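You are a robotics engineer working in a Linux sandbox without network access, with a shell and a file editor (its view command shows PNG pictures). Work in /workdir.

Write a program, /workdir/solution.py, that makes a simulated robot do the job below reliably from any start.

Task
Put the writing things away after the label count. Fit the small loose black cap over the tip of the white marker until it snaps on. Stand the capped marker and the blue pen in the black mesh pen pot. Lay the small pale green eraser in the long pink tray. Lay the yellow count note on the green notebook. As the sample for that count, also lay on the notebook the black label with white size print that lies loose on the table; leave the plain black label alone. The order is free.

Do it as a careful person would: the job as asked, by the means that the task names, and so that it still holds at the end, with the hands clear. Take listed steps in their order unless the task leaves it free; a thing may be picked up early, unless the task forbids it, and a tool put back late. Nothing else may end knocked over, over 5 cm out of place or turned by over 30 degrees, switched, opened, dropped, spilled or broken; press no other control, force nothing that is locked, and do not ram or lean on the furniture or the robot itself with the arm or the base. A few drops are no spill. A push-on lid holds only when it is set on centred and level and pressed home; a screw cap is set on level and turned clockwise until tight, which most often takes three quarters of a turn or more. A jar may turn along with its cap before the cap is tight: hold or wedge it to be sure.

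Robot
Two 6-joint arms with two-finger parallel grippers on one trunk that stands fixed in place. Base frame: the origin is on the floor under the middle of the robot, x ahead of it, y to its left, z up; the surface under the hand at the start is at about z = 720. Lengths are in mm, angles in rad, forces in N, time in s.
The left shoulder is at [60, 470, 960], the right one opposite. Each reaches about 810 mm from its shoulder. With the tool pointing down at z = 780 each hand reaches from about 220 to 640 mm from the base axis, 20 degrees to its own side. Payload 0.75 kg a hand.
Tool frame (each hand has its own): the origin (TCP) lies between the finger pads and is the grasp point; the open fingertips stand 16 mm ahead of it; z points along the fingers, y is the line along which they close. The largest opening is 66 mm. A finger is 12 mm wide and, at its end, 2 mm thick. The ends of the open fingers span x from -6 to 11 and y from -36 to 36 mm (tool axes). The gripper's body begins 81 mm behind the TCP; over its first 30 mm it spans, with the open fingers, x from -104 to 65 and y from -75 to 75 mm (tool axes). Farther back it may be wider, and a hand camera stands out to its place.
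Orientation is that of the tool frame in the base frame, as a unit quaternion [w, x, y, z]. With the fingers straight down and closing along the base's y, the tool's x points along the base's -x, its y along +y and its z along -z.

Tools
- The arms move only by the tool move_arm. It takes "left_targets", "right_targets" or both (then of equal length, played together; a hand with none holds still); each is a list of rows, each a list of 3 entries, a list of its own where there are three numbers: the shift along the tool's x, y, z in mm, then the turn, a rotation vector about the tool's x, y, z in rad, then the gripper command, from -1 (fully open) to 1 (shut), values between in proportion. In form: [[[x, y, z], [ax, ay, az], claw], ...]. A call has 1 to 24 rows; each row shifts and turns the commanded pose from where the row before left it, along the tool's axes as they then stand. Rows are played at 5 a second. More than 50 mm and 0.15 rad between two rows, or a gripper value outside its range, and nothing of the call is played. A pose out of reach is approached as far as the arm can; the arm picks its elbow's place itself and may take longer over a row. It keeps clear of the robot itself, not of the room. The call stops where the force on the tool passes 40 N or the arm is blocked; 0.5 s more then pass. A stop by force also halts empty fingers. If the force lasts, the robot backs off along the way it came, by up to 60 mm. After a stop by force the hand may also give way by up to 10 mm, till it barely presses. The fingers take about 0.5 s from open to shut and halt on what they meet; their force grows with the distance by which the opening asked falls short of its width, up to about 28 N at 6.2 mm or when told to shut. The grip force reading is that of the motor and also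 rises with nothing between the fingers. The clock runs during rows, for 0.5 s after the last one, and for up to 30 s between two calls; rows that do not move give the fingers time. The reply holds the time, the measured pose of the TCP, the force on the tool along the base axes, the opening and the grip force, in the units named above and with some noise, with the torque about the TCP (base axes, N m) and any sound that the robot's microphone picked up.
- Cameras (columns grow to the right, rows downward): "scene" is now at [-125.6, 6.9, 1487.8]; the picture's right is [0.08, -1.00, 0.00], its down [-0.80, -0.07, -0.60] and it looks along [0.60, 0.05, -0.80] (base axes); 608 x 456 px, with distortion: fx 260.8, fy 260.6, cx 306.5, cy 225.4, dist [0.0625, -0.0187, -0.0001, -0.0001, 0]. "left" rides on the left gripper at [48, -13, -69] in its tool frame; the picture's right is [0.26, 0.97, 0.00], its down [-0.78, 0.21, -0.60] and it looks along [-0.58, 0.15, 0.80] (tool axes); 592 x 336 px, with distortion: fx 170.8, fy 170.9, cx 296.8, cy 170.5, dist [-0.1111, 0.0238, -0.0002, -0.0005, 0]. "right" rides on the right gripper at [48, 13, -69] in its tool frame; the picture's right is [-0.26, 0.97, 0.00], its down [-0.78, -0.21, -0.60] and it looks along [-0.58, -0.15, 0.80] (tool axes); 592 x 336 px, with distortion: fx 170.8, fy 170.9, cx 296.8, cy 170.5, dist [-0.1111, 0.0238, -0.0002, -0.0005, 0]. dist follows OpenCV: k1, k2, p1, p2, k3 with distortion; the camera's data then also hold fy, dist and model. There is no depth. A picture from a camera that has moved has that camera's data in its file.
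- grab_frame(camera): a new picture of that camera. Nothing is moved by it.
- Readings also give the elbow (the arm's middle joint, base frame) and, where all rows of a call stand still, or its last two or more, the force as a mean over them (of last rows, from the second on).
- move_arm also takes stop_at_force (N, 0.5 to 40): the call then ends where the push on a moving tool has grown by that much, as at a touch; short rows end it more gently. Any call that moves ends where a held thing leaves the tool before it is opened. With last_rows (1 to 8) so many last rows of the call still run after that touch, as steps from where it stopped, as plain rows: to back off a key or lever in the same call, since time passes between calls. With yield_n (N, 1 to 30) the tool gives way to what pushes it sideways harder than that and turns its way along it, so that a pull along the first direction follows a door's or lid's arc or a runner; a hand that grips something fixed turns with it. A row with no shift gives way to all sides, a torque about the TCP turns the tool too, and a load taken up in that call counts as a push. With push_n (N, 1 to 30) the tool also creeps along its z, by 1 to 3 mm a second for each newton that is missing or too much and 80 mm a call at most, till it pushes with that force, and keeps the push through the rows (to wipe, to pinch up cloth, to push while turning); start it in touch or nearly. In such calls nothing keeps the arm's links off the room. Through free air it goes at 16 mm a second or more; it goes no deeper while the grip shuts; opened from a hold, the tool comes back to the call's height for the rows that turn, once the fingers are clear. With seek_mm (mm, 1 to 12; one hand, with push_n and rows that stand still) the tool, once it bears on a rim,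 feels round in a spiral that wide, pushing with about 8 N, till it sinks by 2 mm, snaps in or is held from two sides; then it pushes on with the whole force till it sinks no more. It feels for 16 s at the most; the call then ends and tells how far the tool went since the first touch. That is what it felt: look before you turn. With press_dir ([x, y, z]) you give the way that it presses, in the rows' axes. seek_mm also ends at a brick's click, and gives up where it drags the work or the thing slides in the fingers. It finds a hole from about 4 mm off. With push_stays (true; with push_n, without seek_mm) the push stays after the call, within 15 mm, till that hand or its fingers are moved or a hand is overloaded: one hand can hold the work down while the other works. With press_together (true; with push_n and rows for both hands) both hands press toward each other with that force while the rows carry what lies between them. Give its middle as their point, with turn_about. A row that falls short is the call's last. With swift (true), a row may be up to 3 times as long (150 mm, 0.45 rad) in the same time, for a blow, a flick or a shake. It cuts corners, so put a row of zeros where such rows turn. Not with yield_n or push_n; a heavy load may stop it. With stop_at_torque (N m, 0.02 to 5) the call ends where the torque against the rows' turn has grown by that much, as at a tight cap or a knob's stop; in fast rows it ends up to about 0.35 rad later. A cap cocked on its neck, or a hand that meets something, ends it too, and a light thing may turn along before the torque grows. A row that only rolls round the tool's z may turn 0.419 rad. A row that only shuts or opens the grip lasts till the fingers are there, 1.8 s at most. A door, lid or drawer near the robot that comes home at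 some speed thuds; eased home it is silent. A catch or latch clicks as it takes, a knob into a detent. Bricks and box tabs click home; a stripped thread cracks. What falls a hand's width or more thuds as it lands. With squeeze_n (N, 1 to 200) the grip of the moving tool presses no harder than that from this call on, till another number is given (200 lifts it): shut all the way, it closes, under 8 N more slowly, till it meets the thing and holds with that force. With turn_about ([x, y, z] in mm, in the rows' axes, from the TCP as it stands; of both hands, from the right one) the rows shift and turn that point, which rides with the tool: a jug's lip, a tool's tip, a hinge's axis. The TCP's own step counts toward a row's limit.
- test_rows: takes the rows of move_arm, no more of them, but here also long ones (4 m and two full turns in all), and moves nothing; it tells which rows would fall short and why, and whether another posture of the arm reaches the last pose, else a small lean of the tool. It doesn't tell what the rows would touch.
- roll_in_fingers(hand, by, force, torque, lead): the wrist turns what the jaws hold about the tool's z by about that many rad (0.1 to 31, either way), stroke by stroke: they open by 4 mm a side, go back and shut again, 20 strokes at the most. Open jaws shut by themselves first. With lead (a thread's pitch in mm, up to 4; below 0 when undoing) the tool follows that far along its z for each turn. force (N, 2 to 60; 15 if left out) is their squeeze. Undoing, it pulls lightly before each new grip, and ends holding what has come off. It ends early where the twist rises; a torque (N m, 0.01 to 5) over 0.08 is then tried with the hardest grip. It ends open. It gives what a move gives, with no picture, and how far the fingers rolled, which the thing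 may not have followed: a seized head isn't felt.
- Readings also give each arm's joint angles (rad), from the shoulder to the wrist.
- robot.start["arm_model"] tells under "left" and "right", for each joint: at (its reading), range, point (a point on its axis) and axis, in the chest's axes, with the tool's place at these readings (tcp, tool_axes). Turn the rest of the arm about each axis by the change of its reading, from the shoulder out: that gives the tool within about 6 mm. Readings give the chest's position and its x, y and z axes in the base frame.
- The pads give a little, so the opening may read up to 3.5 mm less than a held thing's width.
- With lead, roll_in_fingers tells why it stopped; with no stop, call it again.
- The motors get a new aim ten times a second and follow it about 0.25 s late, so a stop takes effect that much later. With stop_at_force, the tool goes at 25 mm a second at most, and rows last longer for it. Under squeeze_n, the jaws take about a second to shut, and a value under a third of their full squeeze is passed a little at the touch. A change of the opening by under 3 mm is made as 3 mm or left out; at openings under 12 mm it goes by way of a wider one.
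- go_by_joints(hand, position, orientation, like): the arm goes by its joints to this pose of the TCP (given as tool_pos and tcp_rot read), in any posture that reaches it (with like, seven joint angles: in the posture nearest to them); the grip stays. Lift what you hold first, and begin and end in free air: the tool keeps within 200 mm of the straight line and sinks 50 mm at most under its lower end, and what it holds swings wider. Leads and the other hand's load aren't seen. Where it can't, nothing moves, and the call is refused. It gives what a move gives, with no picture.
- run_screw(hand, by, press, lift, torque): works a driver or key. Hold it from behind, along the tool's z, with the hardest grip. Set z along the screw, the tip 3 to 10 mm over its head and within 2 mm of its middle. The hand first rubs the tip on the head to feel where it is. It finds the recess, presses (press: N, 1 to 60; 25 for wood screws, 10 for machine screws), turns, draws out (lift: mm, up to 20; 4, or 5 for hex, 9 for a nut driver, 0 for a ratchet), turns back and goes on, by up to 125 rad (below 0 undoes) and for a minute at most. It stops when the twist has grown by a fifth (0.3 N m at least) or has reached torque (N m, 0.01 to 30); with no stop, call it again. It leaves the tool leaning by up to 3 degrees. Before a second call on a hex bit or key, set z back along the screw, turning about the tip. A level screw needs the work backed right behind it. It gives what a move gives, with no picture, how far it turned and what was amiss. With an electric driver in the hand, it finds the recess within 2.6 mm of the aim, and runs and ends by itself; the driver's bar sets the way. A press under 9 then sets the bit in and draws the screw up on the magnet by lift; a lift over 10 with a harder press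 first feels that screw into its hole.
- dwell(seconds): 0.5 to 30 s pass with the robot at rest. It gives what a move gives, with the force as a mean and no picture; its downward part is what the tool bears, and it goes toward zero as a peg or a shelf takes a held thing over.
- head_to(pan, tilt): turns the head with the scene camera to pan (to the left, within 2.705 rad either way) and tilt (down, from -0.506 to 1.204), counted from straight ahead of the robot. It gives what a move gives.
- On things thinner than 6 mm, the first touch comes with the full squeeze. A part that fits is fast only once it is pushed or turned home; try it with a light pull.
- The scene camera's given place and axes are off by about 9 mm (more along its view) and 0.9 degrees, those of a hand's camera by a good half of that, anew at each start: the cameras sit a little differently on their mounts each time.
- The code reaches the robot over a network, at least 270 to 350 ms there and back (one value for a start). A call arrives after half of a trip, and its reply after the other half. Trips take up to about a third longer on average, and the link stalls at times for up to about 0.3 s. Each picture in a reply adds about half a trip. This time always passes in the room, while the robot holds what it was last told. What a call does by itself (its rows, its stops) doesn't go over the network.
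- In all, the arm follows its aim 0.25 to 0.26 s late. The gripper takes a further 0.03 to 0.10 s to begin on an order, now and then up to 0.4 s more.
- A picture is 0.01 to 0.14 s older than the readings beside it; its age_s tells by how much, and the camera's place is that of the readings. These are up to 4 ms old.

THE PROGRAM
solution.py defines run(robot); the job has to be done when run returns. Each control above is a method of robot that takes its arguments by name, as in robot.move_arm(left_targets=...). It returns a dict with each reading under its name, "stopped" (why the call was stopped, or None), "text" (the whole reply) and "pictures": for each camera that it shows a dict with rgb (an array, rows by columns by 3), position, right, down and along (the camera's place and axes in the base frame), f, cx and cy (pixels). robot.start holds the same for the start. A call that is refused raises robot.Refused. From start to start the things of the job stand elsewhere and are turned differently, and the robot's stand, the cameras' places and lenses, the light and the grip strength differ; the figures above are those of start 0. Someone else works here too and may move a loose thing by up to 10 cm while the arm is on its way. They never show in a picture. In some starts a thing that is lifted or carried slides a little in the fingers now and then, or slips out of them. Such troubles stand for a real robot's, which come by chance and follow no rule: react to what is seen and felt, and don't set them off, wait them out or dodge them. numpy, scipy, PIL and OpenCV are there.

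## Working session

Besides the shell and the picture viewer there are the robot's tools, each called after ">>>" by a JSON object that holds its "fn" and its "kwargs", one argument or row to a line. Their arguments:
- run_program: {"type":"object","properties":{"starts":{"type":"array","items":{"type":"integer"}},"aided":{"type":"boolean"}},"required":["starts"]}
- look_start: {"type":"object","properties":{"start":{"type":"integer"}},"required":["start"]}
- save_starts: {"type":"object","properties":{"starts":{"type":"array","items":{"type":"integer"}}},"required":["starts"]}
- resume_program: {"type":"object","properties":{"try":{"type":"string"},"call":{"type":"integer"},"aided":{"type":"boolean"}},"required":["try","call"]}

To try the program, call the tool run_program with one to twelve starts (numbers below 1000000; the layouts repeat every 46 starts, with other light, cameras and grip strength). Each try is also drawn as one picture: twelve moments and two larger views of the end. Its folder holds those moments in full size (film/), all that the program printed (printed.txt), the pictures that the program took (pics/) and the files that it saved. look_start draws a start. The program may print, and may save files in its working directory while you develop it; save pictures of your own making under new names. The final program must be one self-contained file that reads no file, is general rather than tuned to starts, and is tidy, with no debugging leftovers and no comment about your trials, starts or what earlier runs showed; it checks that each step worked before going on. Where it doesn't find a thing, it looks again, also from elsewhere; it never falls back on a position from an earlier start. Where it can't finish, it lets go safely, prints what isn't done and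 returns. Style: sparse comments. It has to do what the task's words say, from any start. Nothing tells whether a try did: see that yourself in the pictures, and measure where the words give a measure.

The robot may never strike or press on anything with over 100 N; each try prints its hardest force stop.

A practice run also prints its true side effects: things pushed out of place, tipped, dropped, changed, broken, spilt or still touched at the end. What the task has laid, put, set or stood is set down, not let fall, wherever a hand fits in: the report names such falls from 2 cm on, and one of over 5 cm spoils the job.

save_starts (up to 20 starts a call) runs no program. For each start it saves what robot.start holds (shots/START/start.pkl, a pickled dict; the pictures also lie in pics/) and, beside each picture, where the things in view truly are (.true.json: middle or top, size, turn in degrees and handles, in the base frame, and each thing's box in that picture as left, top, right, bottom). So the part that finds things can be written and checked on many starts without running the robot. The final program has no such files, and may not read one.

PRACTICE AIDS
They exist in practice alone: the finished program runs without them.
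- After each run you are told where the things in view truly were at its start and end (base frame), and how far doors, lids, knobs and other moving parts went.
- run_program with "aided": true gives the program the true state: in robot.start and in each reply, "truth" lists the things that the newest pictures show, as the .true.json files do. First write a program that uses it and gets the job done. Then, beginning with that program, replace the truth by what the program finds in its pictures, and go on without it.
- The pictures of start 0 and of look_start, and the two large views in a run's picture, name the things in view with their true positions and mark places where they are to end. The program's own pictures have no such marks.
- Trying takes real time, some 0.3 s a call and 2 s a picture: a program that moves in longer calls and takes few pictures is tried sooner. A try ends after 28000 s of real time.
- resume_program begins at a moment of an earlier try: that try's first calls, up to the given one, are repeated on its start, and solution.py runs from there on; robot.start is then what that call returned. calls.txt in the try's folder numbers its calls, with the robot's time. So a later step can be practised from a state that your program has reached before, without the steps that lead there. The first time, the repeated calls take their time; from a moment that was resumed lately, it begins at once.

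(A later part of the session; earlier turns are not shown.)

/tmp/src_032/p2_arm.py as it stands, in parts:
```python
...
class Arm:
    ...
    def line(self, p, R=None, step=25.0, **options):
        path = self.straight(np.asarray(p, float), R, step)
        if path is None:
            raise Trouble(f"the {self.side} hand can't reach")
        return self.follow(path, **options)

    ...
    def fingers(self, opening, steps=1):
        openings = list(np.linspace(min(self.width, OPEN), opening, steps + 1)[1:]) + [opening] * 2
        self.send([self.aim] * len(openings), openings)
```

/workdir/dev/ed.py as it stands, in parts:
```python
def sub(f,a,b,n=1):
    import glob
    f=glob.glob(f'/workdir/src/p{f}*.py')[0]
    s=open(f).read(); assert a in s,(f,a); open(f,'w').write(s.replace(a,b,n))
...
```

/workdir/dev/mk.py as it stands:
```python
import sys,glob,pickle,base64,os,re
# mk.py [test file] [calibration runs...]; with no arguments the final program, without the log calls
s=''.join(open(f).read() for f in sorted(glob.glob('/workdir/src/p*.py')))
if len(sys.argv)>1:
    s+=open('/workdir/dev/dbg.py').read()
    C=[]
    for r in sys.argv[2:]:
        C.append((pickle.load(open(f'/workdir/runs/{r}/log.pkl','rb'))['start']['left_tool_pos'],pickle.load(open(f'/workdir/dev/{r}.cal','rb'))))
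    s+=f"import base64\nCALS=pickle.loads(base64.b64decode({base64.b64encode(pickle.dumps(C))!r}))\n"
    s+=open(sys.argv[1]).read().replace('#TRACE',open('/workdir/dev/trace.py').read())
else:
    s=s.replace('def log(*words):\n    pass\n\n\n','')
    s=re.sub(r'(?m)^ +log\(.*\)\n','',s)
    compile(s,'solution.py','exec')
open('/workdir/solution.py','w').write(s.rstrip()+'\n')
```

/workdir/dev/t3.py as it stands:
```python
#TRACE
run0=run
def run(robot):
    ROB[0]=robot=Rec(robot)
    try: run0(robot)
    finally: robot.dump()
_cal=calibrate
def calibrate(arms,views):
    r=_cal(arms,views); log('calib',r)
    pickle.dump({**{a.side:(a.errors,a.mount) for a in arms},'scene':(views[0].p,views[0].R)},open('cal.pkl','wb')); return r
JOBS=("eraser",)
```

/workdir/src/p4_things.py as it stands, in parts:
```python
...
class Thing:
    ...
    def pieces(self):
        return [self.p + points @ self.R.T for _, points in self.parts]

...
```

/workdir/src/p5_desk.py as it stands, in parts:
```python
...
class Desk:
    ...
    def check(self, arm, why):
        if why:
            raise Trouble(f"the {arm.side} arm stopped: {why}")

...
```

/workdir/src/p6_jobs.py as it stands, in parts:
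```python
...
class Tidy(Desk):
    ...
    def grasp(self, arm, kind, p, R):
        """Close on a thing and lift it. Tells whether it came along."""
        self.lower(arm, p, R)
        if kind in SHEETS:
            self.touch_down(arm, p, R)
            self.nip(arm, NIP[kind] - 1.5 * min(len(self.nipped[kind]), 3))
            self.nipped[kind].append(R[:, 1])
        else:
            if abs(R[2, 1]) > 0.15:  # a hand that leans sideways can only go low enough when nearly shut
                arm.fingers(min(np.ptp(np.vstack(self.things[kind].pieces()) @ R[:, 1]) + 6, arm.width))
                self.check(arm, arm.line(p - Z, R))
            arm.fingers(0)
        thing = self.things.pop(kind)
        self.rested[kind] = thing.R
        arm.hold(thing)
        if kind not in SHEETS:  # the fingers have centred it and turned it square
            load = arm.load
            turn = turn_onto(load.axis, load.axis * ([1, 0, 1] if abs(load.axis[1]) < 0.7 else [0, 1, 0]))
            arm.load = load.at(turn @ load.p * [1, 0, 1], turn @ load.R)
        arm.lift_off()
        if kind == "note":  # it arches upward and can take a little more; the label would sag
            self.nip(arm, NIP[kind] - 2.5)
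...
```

```bash
cd /workdir; cat src/p1_geo.py src/p3_calib.py
```

```text
"""Tidy the writing things after the label count.

Both arms are first calibrated against the table from their own pictures. All
poses are then true base-frame poses of the point between the fingertips.
"""
import collections
import contextlib
import copy
import functools
import itertools

import cv2
import numpy as np
from scipy.ndimage import map_coordinates
from scipy.optimize import least_squares
from scipy.spatial import cKDTree
from scipy.spatial.transform import Rotation

TABLE = 720.0
OPEN = 66.0
TIP = np.array([3.4, 0.0, 16.0])  # between the fingertips, in the tool frame
BODY = 97.0  # from the fingertips back to the gripper's body
X, Y, Z = np.eye(3)


class Trouble(Exception):
    """A step did not work out."""


class Blocked(Trouble):
    """A step is out of reach, or there is no room for it yet."""


# ---------------------------------------------------------------- geometry

def norm(v):
    return float(np.linalg.norm(v))


def unit(v):
    return np.asarray(v, float) / max(norm(v), 1e-9)


def rot(v):
    return cv2.Rodrigues(np.asarray(v, float))[0]


def rotvec(R):
    return Rotation.from_matrix(R).as_rotvec()


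def heading(angle):
    return np.array([np.cos(angle), np.sin(angle), 0.0])


def bearing(v):
    return float(np.arctan2(v[1], v[0]))


def level(v):
    return np.array([v[0], v[1], 0.0])


def at_height(p, z):
    return np.array([p[0], p[1], z], float)


def downward(yaw=0.0, lean=0.0, toward=0.0):
    """Fingers down, turned by yaw, then leaning to point toward a bearing."""
    return rot(lean * np.cross(heading(toward), Z)) @ rot(yaw * Z) @ np.diag([-1.0, 1.0, -1.0])


def frame(x, z):
    """Axes with the first along x and the last as near to z as can be."""
    y = unit(np.cross(z, x))
    return np.c_[unit(x), y, np.cross(unit(x), y)]


def corners(xs, ys, zs):
    return np.array(list(itertools.product(xs, ys, zs)), float)


def ramp(x, low, high):
    return np.clip((x - low) / (high - low), 0, 1)


def turn_onto(a, b):
    axis = np.cross(a, b)
    return rot(unit(axis) * np.arctan2(norm(axis), np.dot(a, b)))


class View:
    """A picture with its camera's lens and pose."""

    def __init__(self, pic):
        self.rgb = pic["rgb"]
        self.p = np.array(pic["position"], float)
        u, _, vt = np.linalg.svd(np.array([pic["right"], pic["down"], pic["along"]], float).T)
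        self.R = u @ vt
        self.f = np.array([pic["f"], pic.get("fy", pic["f"])], float)
        self.c = np.array([pic["cx"], pic["cy"]], float)
        self.dist = np.array(pic.get("dist", np.zeros(5)), float)
        self.clear = np.ones(self.rgb.shape[:2], np.uint8)

    def within(self, p, R):
        """The same picture, with its pose told in another frame."""
        view = copy.copy(self)
        view.p, view.R, view.colours, view.light = R.T @ (self.p - p), R.T @ self.R, self.colours, self.light
        return view

    def distort(self, n):
        k1, k2, p1, p2, k3 = self.dist
        x, y = n[..., 0], n[..., 1]
        r2 = x * x + y * y
        g = 1 + np.minimum(r2, 6) * (k1 + np.minimum(r2, 6) * (k2 + np.minimum(r2, 6) * k3))
        return np.stack([x * g + 2 * p1 * x * y + p2 * (r2 + 2 * x * x),
                         y * g + p1 * (r2 + 2 * y * y) + 2 * p2 * x * y], -1)

    def project(self, points):
        q = (np.asarray(points, float) - self.p) @ self.R
        n = np.clip(q[..., :2] / np.maximum(q[..., 2:], 1e-3), -20, 20)
        return self.distort(n) * self.f + self.c

    def sample(self, points, image=None, how=cv2.INTER_LINEAR):
        uv = self.project(points).astype(np.float32)
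        return cv2.remap(self.rgb if image is None else image, uv[..., 0], uv[..., 1], how)

    def sees(self, points):
        return self.sample(points, self.clear, cv2.INTER_NEAREST) > 0

    def hide(self, pieces):
        """Mask what these convex bodies cover."""
        covered = np.zeros_like(self.clear)
        for piece in pieces:
            piece = piece[(piece - self.p) @ self.R[:, 2] > 5]
            if len(piece) > 2:
                outline = cv2.convexHull(np.clip(self.project(piece), -9999, 9999).astype(np.int32))
                cv2.fillConvexPoly(covered, outline, 1)
        self.clear[grow(covered, 2)] = 0

    def light(self):
        """The picture, smoothed, in units of the wood's brightness."""
        rgb = cv2.GaussianBlur(self.rgb.astype(np.float32), (0, 0), 0.7)
        wood = rgb[woody(rgb)][:, 0]
        return rgb / np.float32(np.clip(np.percentile(wood, 65), 110, 210) if len(wood) > 500 else 155)

    def colours(self):
        """How well each pixel fits each colour."""
        r, g, b = np.moveaxis(self.light + np.float32(0.02), -1, 0)
        u, v = np.log(g / r), np.log(b / g)
        dark = ramp(np.maximum(r, b) - 0.5 * np.clip(u, -0.5, 0), 0.66, 0.46)
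        grey = ramp(u + v, -0.85, -0.5) * ramp(u, -0.5, -0.36) * ramp(g, 0.85, 0.62)
        glare = ramp(u, -0.16, -0.08)
        return {"white": ramp(u, -0.26, -0.14) * ramp(u, 0.12, 0.04) * ramp(v, -0.36, -0.2) * ramp(g, 0.45, 0.65),
                "yellow": ramp(u, -0.38, -0.26) * ramp(u, 0.2, 0.08) * ramp(v - 0.28 * glare, -0.5, -0.8),
                "green": ramp(u, 0.08, 0.22) * ramp(v, -0.18, -0.3),
                "teal": ramp(u, 0.2, 0.35) * ramp(v, -0.3, -0.2) * ramp(v, 0.2, 0.1),
                "mint": ramp(u, -0.06, 0.07) * ramp(u, 0.38, 0.28) * ramp(v, -0.36, -0.24)
                * ramp(v, 0.15, 0.05) * ramp(g, 0.4, 0.6),
                "blue": ramp(u, -0.25, -0.05) * ramp(v, 0.08, 0.25),
                "pink": ramp(u, -0.45, -0.62) * ramp(v, -0.15, 0.05),
                "black": np.maximum(dark, grey) * ramp(u, 0.3, 0.15),
                "wood": ramp(u, -0.2, -0.32) * ramp(v, -0.15, -0.3) * ramp(r, 0.2, 0.35)}


def woody(rgb):
    r, g, b = np.moveaxis(rgb.astype(np.float32), -1, 0)
    return (r > 1.17 * g + 3) & (g > 1.06 * b) & (r > 35)


def grid(x0, x1, y0, y1, step, z=TABLE):
    x, y = np.meshgrid(np.arange(x0, x1, step), np.arange(y0, y1, step), indexing="ij")
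    return np.stack([x, y, np.full(x.shape, float(z))], -1)


def disc(radius):
    return cv2.getStructuringElement(cv2.MORPH_ELLIPSE, (2 * int(radius) + 1,) * 2)


def grow(mask, radius):
    return cv2.dilate(mask.astype(np.uint8), disc(radius)) > 0


def shrink(mask, radius):
    return cv2.erode(mask.astype(np.uint8), disc(radius)) > 0


# ---------------------------------------------------------------- calibration

def finger_edges(width):
    """Straight silhouette edges of the fingers, in the fingertip frame."""
    for side in (-1, 1):
        def back(b):
            return np.array([-5.1 - 0.33 * b, side * (width / 2 + 0.09 * b), -b])

        def front(b):
            return np.array([5.1 + 0.21 * b, side * (width / 2 + 0.44 + 0.42 * b), -b])
        yield np.linspace(back(2), back(40), 16), -side
        yield np.linspace([-3.5, side * width / 2, 0], [3.5, side * width / 2, 0], 8), side
        yield np.linspace(front(4), front(24), 12), side


def fit_mount(arm, views):
    """Find where the camera sits relative to the fingertips, from their outline."""
    image = np.mean([v.rgb[..., 0].astype(np.float32) - 0.5 * v.rgb[..., 2] for v in views], 0)
    image = cv2.GaussianBlur(image, (0, 0), 0.7)
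    lens = View(arm.robot.start["pictures"][arm.side])
    p0, R0 = arm.given_mount[0] - TIP, arm.given_mount[1]
    edges = list(finger_edges(np.mean([v.width for v in views])))

    def outline(x):
        lens.p, lens.R = p0 + x[:3], rot(x[3:]) @ R0
        points, normals = [], []
        for edge, side in edges:
            uv = lens.project(edge)
            t = np.gradient(uv, axis=0)
            points.append(uv)
            normals.append(side * np.c_[t[:, 1], -t[:, 0]] / np.linalg.norm(t, axis=1)[:, None])
        return np.vstack(points), np.vstack(normals)

    def brightness(uv):
        return map_coordinates(image, [uv[..., 1], uv[..., 0]], order=1)

    def contrast(x):
        uv, n = outline(np.r_[x, 0, 0, 0])
        return np.sum(brightness(uv + 3 * n) - brightness(uv - 3 * n))

    x = np.r_[max(corners(range(-22, 23, 2), range(-20, 21, 2), range(-27, 28, 3)), key=contrast), 0.0, 0.0, 0.0]
    for reach in (5, 3, 2):
        uv, n = outline(x)
        probe = uv[:, None] + np.arange(-reach, reach + 0.1, 0.1)[None, :, None] * n[:, None]
        rise = brightness(probe + 0.6 * n[:, None]) - brightness(probe - 0.6 * n[:, None])
        seen = probe[np.arange(len(uv)), rise.argmax(1)]

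        def misfit(x):
            uv, n = outline(x)
            return np.r_[((uv - seen) * n).sum(1), x[3:] / 0.012]
        x = least_squares(misfit, x, loss="cauchy", f_scale=reach / 4).x
    arm.mount = p0 + x[:3], rot(x[3:]) @ R0


def table_texture(view, points, step):
    """Band-passed top view of the table, and where it can be trusted."""
    rgb = view.sample(points)
    smooth = cv2.GaussianBlur(rgb, (0, 0), 1).astype(np.float32)
    wood = woody(smooth)
    ok = view.sees(points) & (view.p[2] - TABLE > 0.42 * np.linalg.norm(points - view.p, axis=-1))
    if step < 2.5:
        wood |= smooth[..., 1] > 2 * smooth[..., 2] + 40
        raised = (smooth[..., 2] > smooth[..., 0] + 15) | (smooth.min(-1) > 1.3 * np.median(smooth[wood & ok][:, 0]))
        raised = grow(shrink(raised, 2 / step), 14 / step)
        ok &= shrink(grow(wood & ok, 9 / step), 12 / step) & ~raised
    weight = ok.astype(np.float32)
    shade = np.log(rgb.astype(np.float32) + 15) * weight[..., None]

    def blurred(sigma):
        return cv2.GaussianBlur(shade, (0, 0), sigma) / (cv2.GaussianBlur(weight, (0, 0), sigma)[..., None] + 1e-4)
    if step < 2:
        return (blurred(0.9) - blurred(4))[..., :2].mean(-1) * weight, ok, wood
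    return (blurred(0.9) - blurred(8)) * weight[..., None], ok, wood


def match_views(views, step, half, reach, least):
    """Pairs of rays that see the same patch of the table."""
    points = grid(130, 680, -540, 420, step)
    maps = [table_texture(v, points, step) for v in views]
    size = (2 * half + 1,) * 2
    usable = [(cv2.blur(ok.astype(np.float32), size) > 0.97) & (cv2.blur(wood.astype(np.float32), size) > 0.4)
              & (step > 2 or hasattr(v, "arm")) for v, (_, ok, wood) in zip(views, maps)]
    rng, pairs, m = np.random.default_rng(0), [], half + reach
    for a, b in itertools.product(range(m, points.shape[0] - m, half), range(m, points.shape[1] - m, half)):
        seen = list(rng.permutation([k for k, u in enumerate(usable) if u[a, b]]))
        for i, j in zip(seen, seen[1:] + seen[:1]):
            patch = maps[i][0][a - half:a + half + 1, b - half:b + half + 1]
            if i == j or (step > 2.5 and patch.std() < 0.08):
                continue
            s = cv2.matchTemplate(maps[j][0][a - m:a + m + 1, b - m:b + m + 1], patch, cv2.TM_CCOEFF_NORMED)
            _, top, _, (v, u) = cv2.minMaxLoc(s)
            if top < least or not (0 < u < 2 * reach and 0 < v < 2 * reach):
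                continue
            s = s[u - 1:u + 2, v - 1:v + 2].astype(float)
            mixed = (s[2, 0] + s[0, 2] - s[2, 2] - s[0, 0]) / 4
            curve = np.array([[2 * top - s[2, 1] - s[0, 1], mixed], [mixed, 2 * top - s[1, 2] - s[1, 0]]])
            sharp, axes = np.linalg.eigh(curve)
            if sharp[0] > 1e-4:
                fine = np.clip(np.linalg.solve(curve, [(s[2, 1] - s[0, 1]) / 2, (s[1, 2] - s[1, 0]) / 2]), -1, 1)
                there = points[a, b] + step * np.r_[fine + [u - reach, v - reach], 0]
                weight = (axes * np.sqrt(sharp / (1.02 - top))) @ axes.T / step * (1 if step > 2 else 3)
                pairs.append((i, j, (points[a, b] - views[i].p) @ views[i].R,
                              (there - views[j].p) @ views[j].R, weight))
    return [np.array(column) for column in zip(*pairs)]


def table_hits(p, R, rays):
    """Where camera rays meet the table, and how that changes with the camera's pose."""
    d = np.einsum("nij,nj->ni", R, rays)
    v = d * ((TABLE - p[:, 2]) / d[:, 2])[:, None]
    change = np.concatenate([np.tile(np.eye(3), (len(v), 1, 1)),
                             np.stack([np.cross(axis, v) for axis in np.eye(3)], -1)], -1)
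    return (p + v)[:, :2], change[:, :2] - (d[:, :2] / d[:, 2:])[:, :, None] * change[:, 2:]


def calibrate(arms, views):
    """Fit both arms' errors and the head camera's pose so that all pictures of the table agree."""
    n, k = len(views), len(Arm.SPREAD)
    fixed = [(v.p, v.R) for v in views]
    own = [[0.35] * 3 + [0.0012] * 3 if hasattr(v, "arm") else [9.0] * 3 + [0.015] * 3 for v in views]
    spread = np.r_[Arm.SPREAD, Arm.SPREAD, np.ravel(own)]
    x = np.r_[arms[0].errors, arms[1].errors, np.zeros(6 * n)]

    def place():
        chain = np.zeros((6 * n, len(x)))
        chain[:, 2 * k:] = np.eye(6 * n)
        for i, view in enumerate(views):
            p, R = fixed[i]
            if hasattr(view, "arm"):
                first = k * arms.index(view.arm)
                p, R = view.arm.camera(view.q, x[first:first + k])
                for j in range(k):
                    p1, R1 = view.arm.camera(view.q, x[first:first + k] + 1e-4 * np.eye(k)[j])
                    chain[6 * i:6 * i + 6, first + j] = np.r_[p1 - p, cv2.Rodrigues(R1 @ R.T)[0].ravel()] / 1e-4
            shift = x[2 * k + 6 * i:2 * k + 6 * i + 6]
            view.p, view.R = p + shift[:3], rot(shift[3:]) @ R
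        return chain

    place()
    for stage in ((3, 10, 16, 0.6), (3, 10, 7, 0.6), (2.1, 10, 5, 0.6), (1.3, 13, 5, 0.5), (1.1, 14, 3, 0.5)):
        pairs = match_views(views, *stage)
        if not pairs or len(pairs[0]) < 40:
            raise Trouble("too little of the table was seen")
        i, j, ray_i, ray_j, weight = pairs
        for _ in range(12):
            chain = place()
            p, R = np.array([v.p for v in views]), np.array([v.R for v in views])
            (hit_i, d_i), (hit_j, d_j) = table_hits(p[i], R[i], ray_i), table_hits(p[j], R[j], ray_j)
            r = np.einsum("nab,nb->na", weight, hit_i - hit_j)
            size = np.linalg.norm(r, axis=1)
            scale = max(1.0, 1.5 * np.median(size))
            w = 1 / np.sqrt(scale ** 2 + size ** 2)
            J = np.zeros((len(i), 2, n, 6))
            J[np.arange(len(i)), :, i], J[np.arange(len(i)), :, j] = weight @ d_i, -weight @ d_j
            for m in (i, j):  # lowering the cameras must not pass for a better fit
                J[np.arange(len(i)), :, m, 2] -= r / (p[i, 2] + p[j, 2] - 2 * TABLE)[:, None]
            J = (J * w[:, None, None, None]).reshape(-1, 6 * n)
            x = x - np.linalg.solve(chain.T @ (J.T @ J) @ chain + np.diag(spread ** -2.0),
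                                    chain.T @ (J.T @ (r * w[:, None]).ravel()) + x / spread ** 2)
        place()
    arms[0].errors, arms[1].errors = x[:k], x[k:2 * k]
```

```bash
cd /workdir; cat src/p4_things.py; cat dev/ed.py
```

```text
# ---------------------------------------------------------------- things

def rod(colour, *profile):
    """A round part along x, from pairs of place and radius."""
    ring = np.linspace(0, 2 * np.pi, 24, endpoint=False)
    return colour, np.array([[x, r * np.cos(a), r * np.sin(a)] for x, r in profile for a in ring])


def block(colour, *size):
    return colour, corners(*[(-s / 2, s / 2) for s in size])


SHAPES = {
    "marker": [rod("white", (-64.5, 6.7), (38, 6.7)), rod("white", (38, 5.3), (47, 5.3), (57, 3.2)),
               rod("black", (57, 1.8), (64.5, 0.9))],
    "capped marker": [rod("white", (-64.5, 6.7), (38, 6.7)), rod("black", (38, 7), (71, 7))],
    "pen": [rod("blue", (-19, 4.8), (60, 4.8)), rod("black", (-56, 4.8), (-19, 4.8)),
            rod("white", (-71, 0.8), (-56, 3.8)), rod("white", (60, 2.3), (71, 2.3))],
    "cap": [rod("black", (-16.5, 7), (16.5, 7))],
    "pot": [rod("black", (-49, 40), (-43, 40)), rod("black", (46, 40), (49, 40))],
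    "eraser": [block("mint", 23.5, 9.5, 7)],
    "note": [block("yellow", 45, 44, 0.6)],
    "label": [block("black", 25, 14, 0.6)],
    "notebook": [block("green", 147, 209, 13)],
    "tray": [block("pink", 420, 43, 11)],
}
FIXTURES = ("notebook", "tray", "pot")
SHEETS = ("note", "label")
# mixes of red, green and blue that drop at a part's edge
CONTRAST = {"white": (0, 0, 1), "yellow": (0, 1, -0.35), "green": (-1, 1, 0), "mint": (-0.6, 1, 0),
            "blue": (-0.6, 0, 1), "pink": (0, -1, 1), "black": (-0.6, -0.4, 0)}
ON_TABLE = np.array([[15, 0, 0, 0, 0, 0], [0, 15, 0, 0, 0, 0], [0, 0, 0, 0, 0, 0.3]])


def outward(tangents):
    return tangents[:, ::-1] * [1, -1] / (np.linalg.norm(tangents, axis=1)[:, None] + 1e-9)


class Thing:
    """A body of convex parts at a pose."""

    def __init__(self, kind, p, R=np.eye(3), parts=None):
        self.kind, self.p, self.R = kind, np.asarray(p, float), R
        self.parts = parts or SHAPES[kind]
        points = np.vstack([points for _, points in self.parts])
        self.low, self.high = points.min(0), points.max(0)
        self.round, self.colour = len(points) > 8, self.parts[0][0]
        self.painted = np.vstack([points for colour, points in self.parts if colour == self.colour])
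        self.match = self.score = 0.0

    @property
    def axis(self):
        return self.R[:, 0]

    @property
    def upright(self):
        return abs(self.axis[2]) > 0.9

    @property
    def raised(self):
        return self.bottom > TABLE + 10

    @property
    def merit(self):
        return self.match + 0.5 * self.score

    def at(self, p, R=None):
        thing = copy.copy(self)
        thing.p, thing.R = np.asarray(p, float), self.R if R is None else R
        thing.match = thing.score = 0.0
        return thing

    def along(self, x):
        return self.p + x * self.axis

    @property
    def bottom(self):
        return float(np.vstack(self.pieces())[:, 2].min())

    def pieces(self):
        return [self.p + points @ self.R.T for _, points in self.parts]

    def distance(self, points):
        q = np.abs((points - self.p) @ self.R - (self.high + self.low) / 2)
        half = (self.high - self.low) / 2
        q = np.stack([q[..., 0], np.hypot(q[..., 1], q[..., 2])], -1) - half[:2] if self.round else q - half
        return np.linalg.norm(np.maximum(q, 0), axis=-1) + np.minimum(q.max(-1), 0)

    def outline(self, view):
        """Points of its silhouette in a view, with their outward normals and colours."""
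        eye = (view.p - self.p) @ self.R
        facing = frame(np.clip(eye, self.low, self.high) - eye + 1e-6, (0.3, 0.5, 0.8))

        def flat(points):
            q = (points - eye) @ facing
            return np.float32(170 * q[:, 1:] / np.maximum(q[:, :1], 1e-3))

        parts = [points for _, points in self.parts]
        if self.kind == "notebook":  # only its cover is green
            parts = [points[points[:, 2] > 0] for points in parts]
        hulls = [points[cv2.convexHull(flat(points), returnPoints=False).ravel()] for points in parts]
        for (colour, _), hull in zip(self.parts, hulls):
            ring = np.vstack([hull, hull[:1]])
            arc = np.r_[0, np.cumsum(np.linalg.norm(np.diff(ring, axis=0), axis=1))]
            local = np.stack([np.interp(np.linspace(0, arc[-1], 500), arc, c) for c in ring.T], -1)
            here = view.project(self.p + local @ self.R.T)
            t = np.diff(here, axis=0)
            length = np.linalg.norm(t, axis=1) + 1e-9
            run = np.cumsum(length * np.all(abs(here[1:] - view.c) < view.c, 1))
            count = int(min(run[-1] / 2.5, 90))
            rows = np.searchsorted(run, (np.arange(count) + 0.5) * run[-1] / max(count, 1))
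            beyond = flat(local[rows]) + outward(flat(local[rows + 1]) - flat(local[rows]))
            for (paint, _), other in zip(self.parts, hulls):
                nearer = norm(other.mean(0) - eye) < norm(hull.mean(0) - eye)
                if other is not hull and self.kind != "pot" and (paint == colour or nearer):
                    edge = flat(other)
                    free = np.array([cv2.pointPolygonTest(edge, spot, False) < 0 for spot in beyond.tolist()], bool)
                    rows, beyond = rows[free], beyond[free]
            yield colour, local[rows], here[rows], outward(t[rows])

    def edges(self, view, reach):
        """Its outline's points, where the view shows the edge for each, and how clearly."""
        found = []
        for colour, local, here, normals in self.outline(view):
            steps = np.arange(-reach, reach + 0.1, 0.25)
            probe = (here[:, None] + steps[:, None] * normals[:, None]).astype(np.float32)
            if len(probe):
                def read(image, shift, how=cv2.INTER_LINEAR):
                    return cv2.remap(image, (probe + shift * normals[:, None]).astype(np.float32), None, how)
                drop = (read(view.light, -0.9) - read(view.light, 0.9)) @ CONTRAST[colour]
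                clear = read(view.clear, 0, cv2.INTER_NEAREST) > 0
                drop *= clear * (0.3 + 0.7 * read(view.colours[colour], -1.8))
                best = np.argmax(drop * (1 - 0.4 * (steps / reach) ** 2), 1)
                rows = np.flatnonzero(clear[:, abs(steps) < 2.1].all(1))
                found.append((local[rows], probe[rows, best[rows]], normals[rows],
                              ramp(drop[rows, best[rows]], 0.015, 0.06)))
        return [np.concatenate(column) for column in zip(*found)] if found else None

    def moved(self, step):
        return self.at(self.p + step[:3], rot(step[3:]) @ self.R)

    def fit(self, views, freedom=ON_TABLE, reaches=(6, 4, 2.5)):
        """The thing, moved onto its outline in the views. Rows of freedom are likely shifts and turns."""
        def shown(x):
            return list(zip(views, itertools.repeat(self.moved(x @ freedom))))

        x, match = fit_outlines(shown, len(freedom), reaches)
        thing = self.moved(x @ freedom)
        thing.match = match
        return thing

    def end_for_end(self):
        """The thing turned round, with its painted part in the same place."""
        return self.at(self.along(self.painted[:, 0].min() + self.painted[:, 0].max()), rot(np.pi * Z) @ self.R)

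    def fit_either_way(self, views):
        """Like fit, but a lying stick is also tried end for end."""
        guesses = [self, self.end_for_end()] if len(self.parts) > 1 and not self.upright else [self]
        return max((guess.fit(views) for guess in guesses), key=lambda thing: thing.match)


def fit_outlines(shown, count, reaches):
    """Unknowns x, each about 1 in size, that put the things of shown(x) on the edges in their views; and how well."""
    def misses(x):
        pairs = itertools.compress(shown(x), visible)
        return np.concatenate([((view.project(thing.p + local @ thing.R.T) - spots) * normals).sum(1)
                               for (view, thing), (local, spots, normals, _) in zip(pairs, seen)])

    x = np.zeros(count)
    for reach in reaches:
        edges = [thing.edges(view, reach) for view, thing in shown(x)]
        visible = [bool(found) and len(found[0]) > 0 for found in edges]
        seen = list(itertools.compress(edges, visible))
        if not seen:
            return np.zeros(count), 0.0
        clearly = np.concatenate([found[3] for found in seen])
        for _ in range(4):
            r = misses(x)
            J = np.array([misses(x + 0.01 * d) - r for d in np.eye(count)]).T / 0.01
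            w = clearly / (1 + (3.5 * r / reach) ** 2)
            x = x - np.linalg.solve((J.T * w) @ J + np.eye(count), (J.T * w) @ r + x)
    return x, float(np.sum(clearly * np.exp(-(misses(x) / 1.6) ** 2)) / max(len(clearly), 12))


def box(xs, ys, zs):
    low, high = np.array([xs, ys, zs], float).T
    return Thing("box", (low + high) / 2, parts=[block("black", *(high - low))])


def top_view(views, points, colours, unseen=0.0):
    """Share of some colours at these points, the nearer and steeper views counting more."""
    total, weight = 1e-12 * unseen, 1e-12
    for view in views:
        rays = view.p - points
        w = view.sees(points) * np.maximum(rays[..., 2], 0) ** 3 / np.sum(rays * rays, -1) ** 2.25
        share = view.sample(points, np.max([view.colours[colour] for colour in colours], 0))
        total, weight = total + w * share, weight + w
    return (total / weight).astype(np.float32)


def search(model, views, area, step, others=()):
    """Places in an area where the model, turned about the vertical, shows its colour; the best first."""
    size = model.high[1] if model.upright else norm(model.high[:2] - model.low[:2]) / 2
    half = int((size + 9) / step)
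    bounds = np.add(area, np.array([-1, 1, -1, 1]) * half * step)
    layers = []
    for z in model.p[2] + (np.array([0.9, 0, -0.9]) * model.high[0] if model.upright else np.zeros(1)):
        points = grid(*bounds, step, z)
        taken = np.any([other.distance(points) < 3 for other in others], 0)
        layers.append(top_view(views, points, [model.colour]) * ~taken)
    ground = top_view(views, points, {"wood", "yellow", "pink", "green", "teal"} - {model.colour}, 0.8)
    ground[taken | (model.kind in FIXTURES)] = 1
    turns = np.linspace(0, np.pi, 1 if model.upright else int(np.clip(size / 1.7, 12, 48)), endpoint=False)
    scores = []
    for turn in turns:
        flat = (model.painted @ (rot(turn * Z) @ model.R).T)[:, 1::-1] / step + half
        body = np.zeros((2 * half + 1,) * 2, np.float32)
        cv2.fillConvexPoly(body, cv2.convexHull(np.int32(8 * flat)), 1, shift=3)
        rim = np.float32(grow(body, 8 / step) & ~grow(body, 2 / step))
        scores.append(cv2.filter2D(np.mean(layers, 0), -1, body / body.sum() - rim / rim.sum())
                      * ramp(cv2.filter2D(ground, -1, rim / rim.sum()), 0.45, 0.8))
    scores = np.array(scores)[:, half:-half, half:-half]
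    best, points = scores.max(0), points[half:-half, half:-half]
    for _ in range(4):
        i, j = np.unravel_index(best.argmax(), best.shape)
        yield float(best[i, j]), model.at(at_height(points[i, j], model.p[2]),
                                          rot(turns[scores[:, i, j].argmax()] * Z) @ model.R)
        best[np.linalg.norm(points - points[i, j], axis=-1) < 12 + size / 2] = -1


def resting(kind, floor=TABLE, upright=False):
    """A model of a thing as it rests on a surface."""
    thing = Thing(kind, np.zeros(3), frame(Z, X) if upright else np.eye(3))
    return thing.at((floor - thing.bottom) * Z)


def sub(f,a,b,n=1):
    import glob
    f=glob.glob(f'/workdir/src/p{f}*.py')[0]
    s=open(f).read(); assert a in s,(f,a); open(f,'w').write(s.replace(a,b,n))
def cut(f,a,b,new):
    """replace from the start of a up to the start of b"""
    import glob
    f=glob.glob(f'/workdir/src/p{f}*.py')[0]
    s=open(f).read(); i=s.index(a); j=s.index(b,i+1); open(f,'w').write(s[:i]+new+s[j:])
```

```bash
cd /workdir; rm -rf /tmp/src_035; cp -r src /tmp/src_035; cat > /tmp/e12.py <<'E'
import sys; sys.path.insert(0,'/workdir/dev')
from ed import *
sub(6,'''        else:
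            if abs(R[2, 1]) > 0.15:  # a hand that leans sideways can only go low enough when nearly shut
                arm.fingers(min(np.ptp(np.vstack(self.things[kind].pieces()) @ R[:, 1]) + 6, arm.width))
                self.check(arm, arm.line(p - Z, R))
            arm.fingers(0)
''','''        elif abs(R[2, 1]) > 0.15:  # a hand that leans sideways can only go low enough when nearly shut
            arm.fingers(min(np.ptp(np.vstack(self.things[kind].pieces()) @ R[:, 1]) + 6, arm.width), steps=2)
            self.check(arm, arm.line(p - Z, R))
            arm.fingers(0, steps=max(int(arm.width / 5), 1))
        else:
            arm.fingers(0)
''')
E
python3 /tmp/e12.py; python3 dev/mk.py dev/t3.py
```

```text
(no output)
```

>>> {"fn": "run_program", "kwargs": {
  "starts": [84,130,176,188],
  "aided": true
}}

```text
start 84: the program ran to its end; ended at 258 s after 91 calls; force stops 0; side effects: none; picture: runs/036_start84/film.png
truly, at the start (base frame, mm): marker pen middle [414.0, 49.0, 727.0], turned -90.0 degrees; pen pot top [320.0, -294.0, 724.0], turned 4.0 degrees; pen middle [308.0, 98.0, 725.0], turned 5.0 degrees; eraser middle [238.0, -343.0, 723.0], turned -27.0 degrees; pen tray top [475.0, -235.0, 724.0], turned -90.0 degrees; count note middle [450.0, 60.0, 720.0], its own corners [[421.0, 73.0, 721.0], [436.0, 32.0, 720.0], [479.0, 47.0, 721.0], [465.0, 88.0, 721.0]], 100% lying open; notebook middle [328.0, 332.0, 726.0], turned -160.0 degrees; lone size label middle [410.0, -50.0, 721.0], its own corners [[396.0, -48.0, 721.0], [401.0, -61.0, 721.0], [424.0, -52.0, 721.0], [419.0, -39.0, 721.0]], 100% lying open; pen pot middle [320.0, -294.0, 769.0], turned 4.0 degrees; long pink tray middle [475.0, -235.0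, 725.0], turned -90.0 degrees; filled mailing bag middle [570.0, -413.0, 765.0]; sack of cloth offcuts middle [671.0, -374.0, 770.0], turned -90.0 degrees; marker cap middle [289.0, -80.0, 736.0], turned -90.0 degrees; tape tag middle [533.0, -40.0, 721.0], turned -72.0 degrees; xxxl size label middle [542.0, 182.0, 728.0], its own corners [[548.0, 194.0, 730.0], [536.0, 193.0, 725.0], [535.0, 170.0, 726.0], [548.0, 170.0, 733.0]], 100% lying open; xxxl size label middle [548.0, 174.0, 729.0], its own corners [[544.0, 187.0, 727.0], [557.0, 185.0, 731.0], [553.0, 161.0, 731.0], [540.0, 163.0, 728.0]], 100% lying open
truly, at the end (base frame, mm): marker pen middle [414.0, 49.0, 727.0], turned -90.0 degrees; pen pot top [320.0, -294.0, 724.0], turned 4.0 degrees; pen middle [308.0, 98.0, 725.0], turned 5.0 degrees; pen tray top [476.0, -235.0, 724.0], turned -90.0 degrees; count note middle [450.0, 60.0, 720.0], its own corners [[421.0, 73.0, 721.0], [436.0, 32.0, 720.0], [479.0, 47.0, 721.0], [465.0, 88.0, 721.0]], 100% lying open; notebook middle [328.0, 332.0, 726.0], turned -160.0 degrees; lone size label middle [410.0, -50.0, 721.0], its own corners [[396.0, -48.0, 721.0], [401.0, -61.0, 721.0], [424.0, -52.0, 721.0], [419.0, -39.0, 721.0]], 100% lying open; pen pot middle [320.0, -294.0, 769.0], turned 4.0 degrees; count slip middle [400.0, -600.0, 720.0], its own corners [[388.0, -592.0, 721.0], [394.0, -613.0, 721.0], [411.0, -609.0, 721.0], [406.0, -587.0, 721.0]], 100% lying open; filled mailing bag middle [570.0, -413.0, 765.0]; long pink tray middle [476.0, -235.0, 725.0], turned -90.0 degrees
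Everything is put away.

start 130: the program ran to its end; ended at 260 s after 98 calls; force stops 1, the hardest at 46 N; side effects: none; picture: runs/036_start130/film.png
truly, at the start (base frame, mm): marker pen middle [414.0, 49.0, 727.0], turned -90.0 degrees; pen pot top [320.0, -294.0, 724.0], turned 4.0 degrees; pen middle [308.0, 98.0, 725.0], turned 5.0 degrees; eraser middle [238.0, -343.0, 723.0], turned -27.0 degrees; pen tray top [475.0, -235.0, 724.0], turned -90.0 degrees; count note middle [450.0, 60.0, 720.0], its own corners [[421.0, 73.0, 721.0], [436.0, 32.0, 720.0], [479.0, 47.0, 721.0], [465.0, 88.0, 721.0]], 100% lying open; notebook middle [328.0, 332.0, 726.0], turned -160.0 degrees; lone size label middle [410.0, -50.0, 721.0], its own corners [[396.0, -48.0, 721.0], [401.0, -61.0, 721.0], [424.0, -52.0, 721.0], [419.0, -39.0, 721.0]], 100% lying open; long pink tray middle [475.0, -235.0, 725.0], turned -90.0 degrees; pen pot middle [320.0, -294.0, 769.0], turned 4.0 degrees; filled mailing bag middle [570.0, -413.0, 765.0]; marker cap middle [289.0, -80.0, 736.0], turned -90.0 degrees; tape tag middle [533.0, -40.0, 721.0], turned -72.0 degrees; sack of cloth offcuts middle [671.0, -374.0, 770.0], turned -90.0 degrees; xxxl size label middle [542.0, 182.0, 728.0], its own corners [[548.0, 194.0, 730.0], [536.0, 193.0, 725.0], [535.0, 170.0, 726.0], [548.0, 170.0, 733.0]], 100% lying open; xxxl size label middle [548.0, 174.0, 729.0], its own corners [[544.0, 187.0, 727.0], [557.0, 185.0, 731.0], [553.0, 161.0, 731.0], [540.0, 163.0, 728.0]], 100% lying open
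truly, at the end (base frame, mm): marker pen middle [414.0, 49.0, 727.0], turned -90.0 degrees; pen pot top [320.0, -292.0, 724.0], turned 4.0 degrees; pen middle [308.0, 98.0, 725.0], turned 5.0 degrees; eraser middle [482.0, -153.0, 727.0], turned -91.0 degrees; pen tray top [475.0, -235.0, 724.0], turned -90.0 degrees; count note middle [450.0, 60.0, 720.0], its own corners [[421.0, 73.0, 721.0], [436.0, 32.0, 720.0], [479.0, 47.0, 721.0], [465.0, 88.0, 721.0]], 100% lying open; notebook middle [328.0, 332.0, 726.0], turned -160.0 degrees; lone size label middle [410.0, -50.0, 721.0], its own corners [[396.0, -48.0, 721.0], [401.0, -61.0, 721.0], [424.0, -52.0, 721.0], [419.0, -39.0, 721.0]], 100% lying open; pen pot middle [320.0, -292.0, 769.0], turned 4.0 degrees; count slip middle [400.0, -600.0, 720.0], its own corners [[388.0, -592.0, 721.0], [394.0, -613.0, 721.0], [411.0, -609.0, 721.0], [406.0, -587.0, 721.0]], 100% lying open; filled mailing bag middle [570.0, -413.0, 765.0]; long pink tray middle [475.0, -235.0, 725.0], turned -90.0 degrees
Everything is put away.

start 176: the program ran to its end; ended at 388 s after 138 calls; force stops 0; side effects: none; picture: runs/036_start176/film.png
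truly, at the start (base frame, mm): marker pen middle [414.0, 49.0, 727.0], turned -90.0 degrees; pen pot top [320.0, -294.0, 724.0], turned 4.0 degrees; pen middle [308.0, 98.0, 725.0], turned 5.0 degrees; eraser middle [238.0, -343.0, 723.0], turned -27.0 degrees; pen tray top [475.0, -235.0, 724.0], turned -90.0 degrees; count note middle [450.0, 60.0, 720.0], its own corners [[421.0, 73.0, 721.0], [436.0, 32.0, 720.0], [479.0, 47.0, 721.0], [465.0, 88.0, 721.0]], 100% lying open; notebook middle [328.0, 332.0, 726.0], turned -160.0 degrees; lone size label middle [410.0, -50.0, 721.0], its own corners [[396.0, -48.0, 721.0], [401.0, -61.0, 721.0], [424.0, -52.0, 721.0], [419.0, -39.0, 721.0]], 100% lying open; pen pot middle [320.0, -294.0, 769.0], turned 4.0 degrees; long pink tray middle [475.0, -235.0, 725.0], turned -90.0 degrees; marker cap middle [289.0, -80.0, 736.0], turned -90.0 degrees; xxxl size label middle [542.0, 182.0, 728.0], its own corners [[548.0, 194.0, 730.0], [536.0, 193.0, 725.0], [535.0, 170.0, 726.0], [548.0, 170.0, 733.0]], 100% lying open; xxxl size label middle [548.0, 174.0, 729.0], its own corners [[544.0, 187.0, 727.0], [557.0, 185.0, 731.0], [553.0, 161.0, 731.0], [540.0, 163.0, 728.0]], 100% lying open; xxxl size label middle [550.0, 214.0, 729.0], its own corners [[559.0, 224.0, 730.0], [545.0, 227.0, 729.0], [541.0, 203.0, 728.0], [554.0, 201.0, 730.0]], 100% lying open; xxxl size label middle [561.0, 207.0, 732.0], its own corners [[548.0, 205.0, 733.0], [557.0, 194.0, 734.0], [575.0, 210.0, 730.0], [565.0, 221.0, 731.0]], 100% lying open; tape tag middle [533.0, -40.0, 721.0], turned -72.0 degrees
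truly, at the end (base frame, mm): marker pen middle [414.0, 49.0, 727.0], turned -90.0 degrees; pen pot top [320.0, -294.0, 724.0], turned 4.0 degrees; pen middle [308.0, 98.0, 725.0], turned 5.0 degrees; pen tray top [476.0, -235.0, 724.0], turned -90.0 degrees; count note middle [450.0, 60.0, 720.0], its own corners [[421.0, 73.0, 721.0], [436.0, 32.0, 720.0], [479.0, 47.0, 721.0], [465.0, 88.0, 721.0]], 100% lying open; notebook middle [328.0, 332.0, 726.0], turned -160.0 degrees; lone size label middle [410.0, -50.0, 721.0], its own corners [[396.0, -48.0, 721.0], [401.0, -61.0, 721.0], [424.0, -52.0, 721.0], [419.0, -39.0, 721.0]], 100% lying open; pen pot middle [320.0, -294.0, 769.0], turned 4.0 degrees; count slip middle [400.0, -600.0, 720.0], its own corners [[388.0, -592.0, 721.0], [394.0, -613.0, 721.0], [411.0, -609.0, 721.0], [406.0, -587.0, 721.0]], 100% lying open; filled mailing bag middle [570.0, -413.0, 765.0]; long pink tray middle [476.0, -235.0, 725.0], turned -90.0 degrees
eraser: the right arm stopped: out of reach
Everything is put away.

start 188: the program ran to its end; ended at 267 s after 94 calls; force stops 0; side effects: none; picture: runs/036_start188/film.png
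truly, at the start (base frame, mm): marker pen middle [364.0, -1.0, 727.0], turned -90.0 degrees; pen pot top [331.0, -185.0, 724.0], turned -98.0 degrees; pen middle [225.0, -52.0, 725.0], turned -180.0 degrees; eraser middle [233.0, -240.0, 723.0], turned 125.0 degrees; pen tray top [415.0, -316.0, 724.0], turned 89.0 degrees; count note middle [400.0, 10.0, 720.0], its own corners [[371.0, 23.0, 721.0], [386.0, -18.0, 720.0], [429.0, -3.0, 721.0], [415.0, 38.0, 721.0]], 100% lying open; notebook middle [261.0, 254.0, 726.0], turned -80.0 degrees; lone size label middle [360.0, -100.0, 721.0], its own corners [[346.0, -98.0, 721.0], [351.0, -111.0, 721.0], [374.0, -102.0, 721.0], [369.0, -89.0, 721.0]], 100% lying open; pen pot middle [331.0, -185.0, 769.0], turned -98.0 degrees; xxxl size label middle [492.0, 132.0, 728.0], its own corners [[498.0, 144.0, 730.0], [486.0, 143.0, 725.0], [485.0, 120.0, 726.0], [498.0, 120.0, 733.0]], 100% lying open; xxxl size label middle [498.0, 124.0, 729.0], its own corners [[494.0, 137.0, 727.0], [507.0, 135.0, 731.0], [503.0, 111.0, 731.0], [490.0, 113.0, 728.0]], 100% lying open; xxxl size label middle [500.0, 164.0, 729.0], its own corners [[509.0, 174.0, 730.0], [495.0, 177.0, 729.0], [491.0, 153.0, 728.0], [504.0, 151.0, 730.0]], 100% lying open; xxxl size label middle [511.0, 157.0, 732.0], its own corners [[498.0, 155.0, 733.0], [507.0, 144.0, 734.0], [525.0, 160.0, 730.0], [515.0, 171.0, 731.0]], 100% lying open; xxxl size label middle [517.0, 144.0, 729.0], its own corners [[524.0, 133.0, 728.0], [530.0, 145.0, 728.0], [509.0, 155.0, 730.0], [503.0, 143.0, 731.0]], 100% lying open; xxxl size label middle [505.0, 186.0, 730.0], its own corners [[509.0, 172.0, 731.0], [518.0, 182.0, 733.0], [502.0, 199.0, 728.0], [492.0, 189.0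, 728.0]], 100% lying open; xxxl size label middle [519.0, 107.0, 730.0], its own corners [[530.0, 116.0, 730.0], [532.0, 103.0, 730.0], [509.0, 98.0, 729.0], [506.0, 112.0, 731.0]], 100% lying open
truly, at the end (base frame, mm): marker pen middle [364.0, -1.0, 727.0], turned -90.0 degrees; pen pot top [331.0, -185.0, 724.0], turned -98.0 degrees; pen middle [225.0, -52.0, 725.0], turned -180.0 degrees; eraser middle [419.0, -155.0, 727.0], turned -91.0 degrees; pen tray top [415.0, -316.0, 724.0], turned 89.0 degrees; count note middle [400.0, 10.0, 720.0], its own corners [[371.0, 23.0, 721.0], [386.0, -18.0, 720.0], [429.0, -3.0, 721.0], [415.0, 38.0, 721.0]], 100% lying open; notebook middle [261.0, 254.0, 726.0], turned -80.0 degrees; lone size label middle [360.0, -100.0, 721.0], its own corners [[346.0, -98.0, 721.0], [351.0, -111.0, 721.0], [374.0, -102.0, 721.0], [369.0, -89.0, 721.0]], 100% lying open; count slip middle [350.0, -650.0, 720.0], its own corners [[338.0, -642.0, 721.0], [344.0, -663.0, 721.0], [361.0, -659.0, 721.0], [356.0, -637.0, 721.0]], 100% lying open; long pink tray middle [415.0, -316.0, 725.0], turned 89.0 degrees; filled mailing bag middle [520.0, -463.0, 765.0]; pen pot middle [331.0, -185.0, 769.0], turned -98.0 degrees; marker cap middle [239.0, -130.0, 736.0], turned -90.0 degrees; sack of cloth offcuts middle [621.0, -424.0, 770.0], turned -90.0 degrees
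Everything is put away.
```

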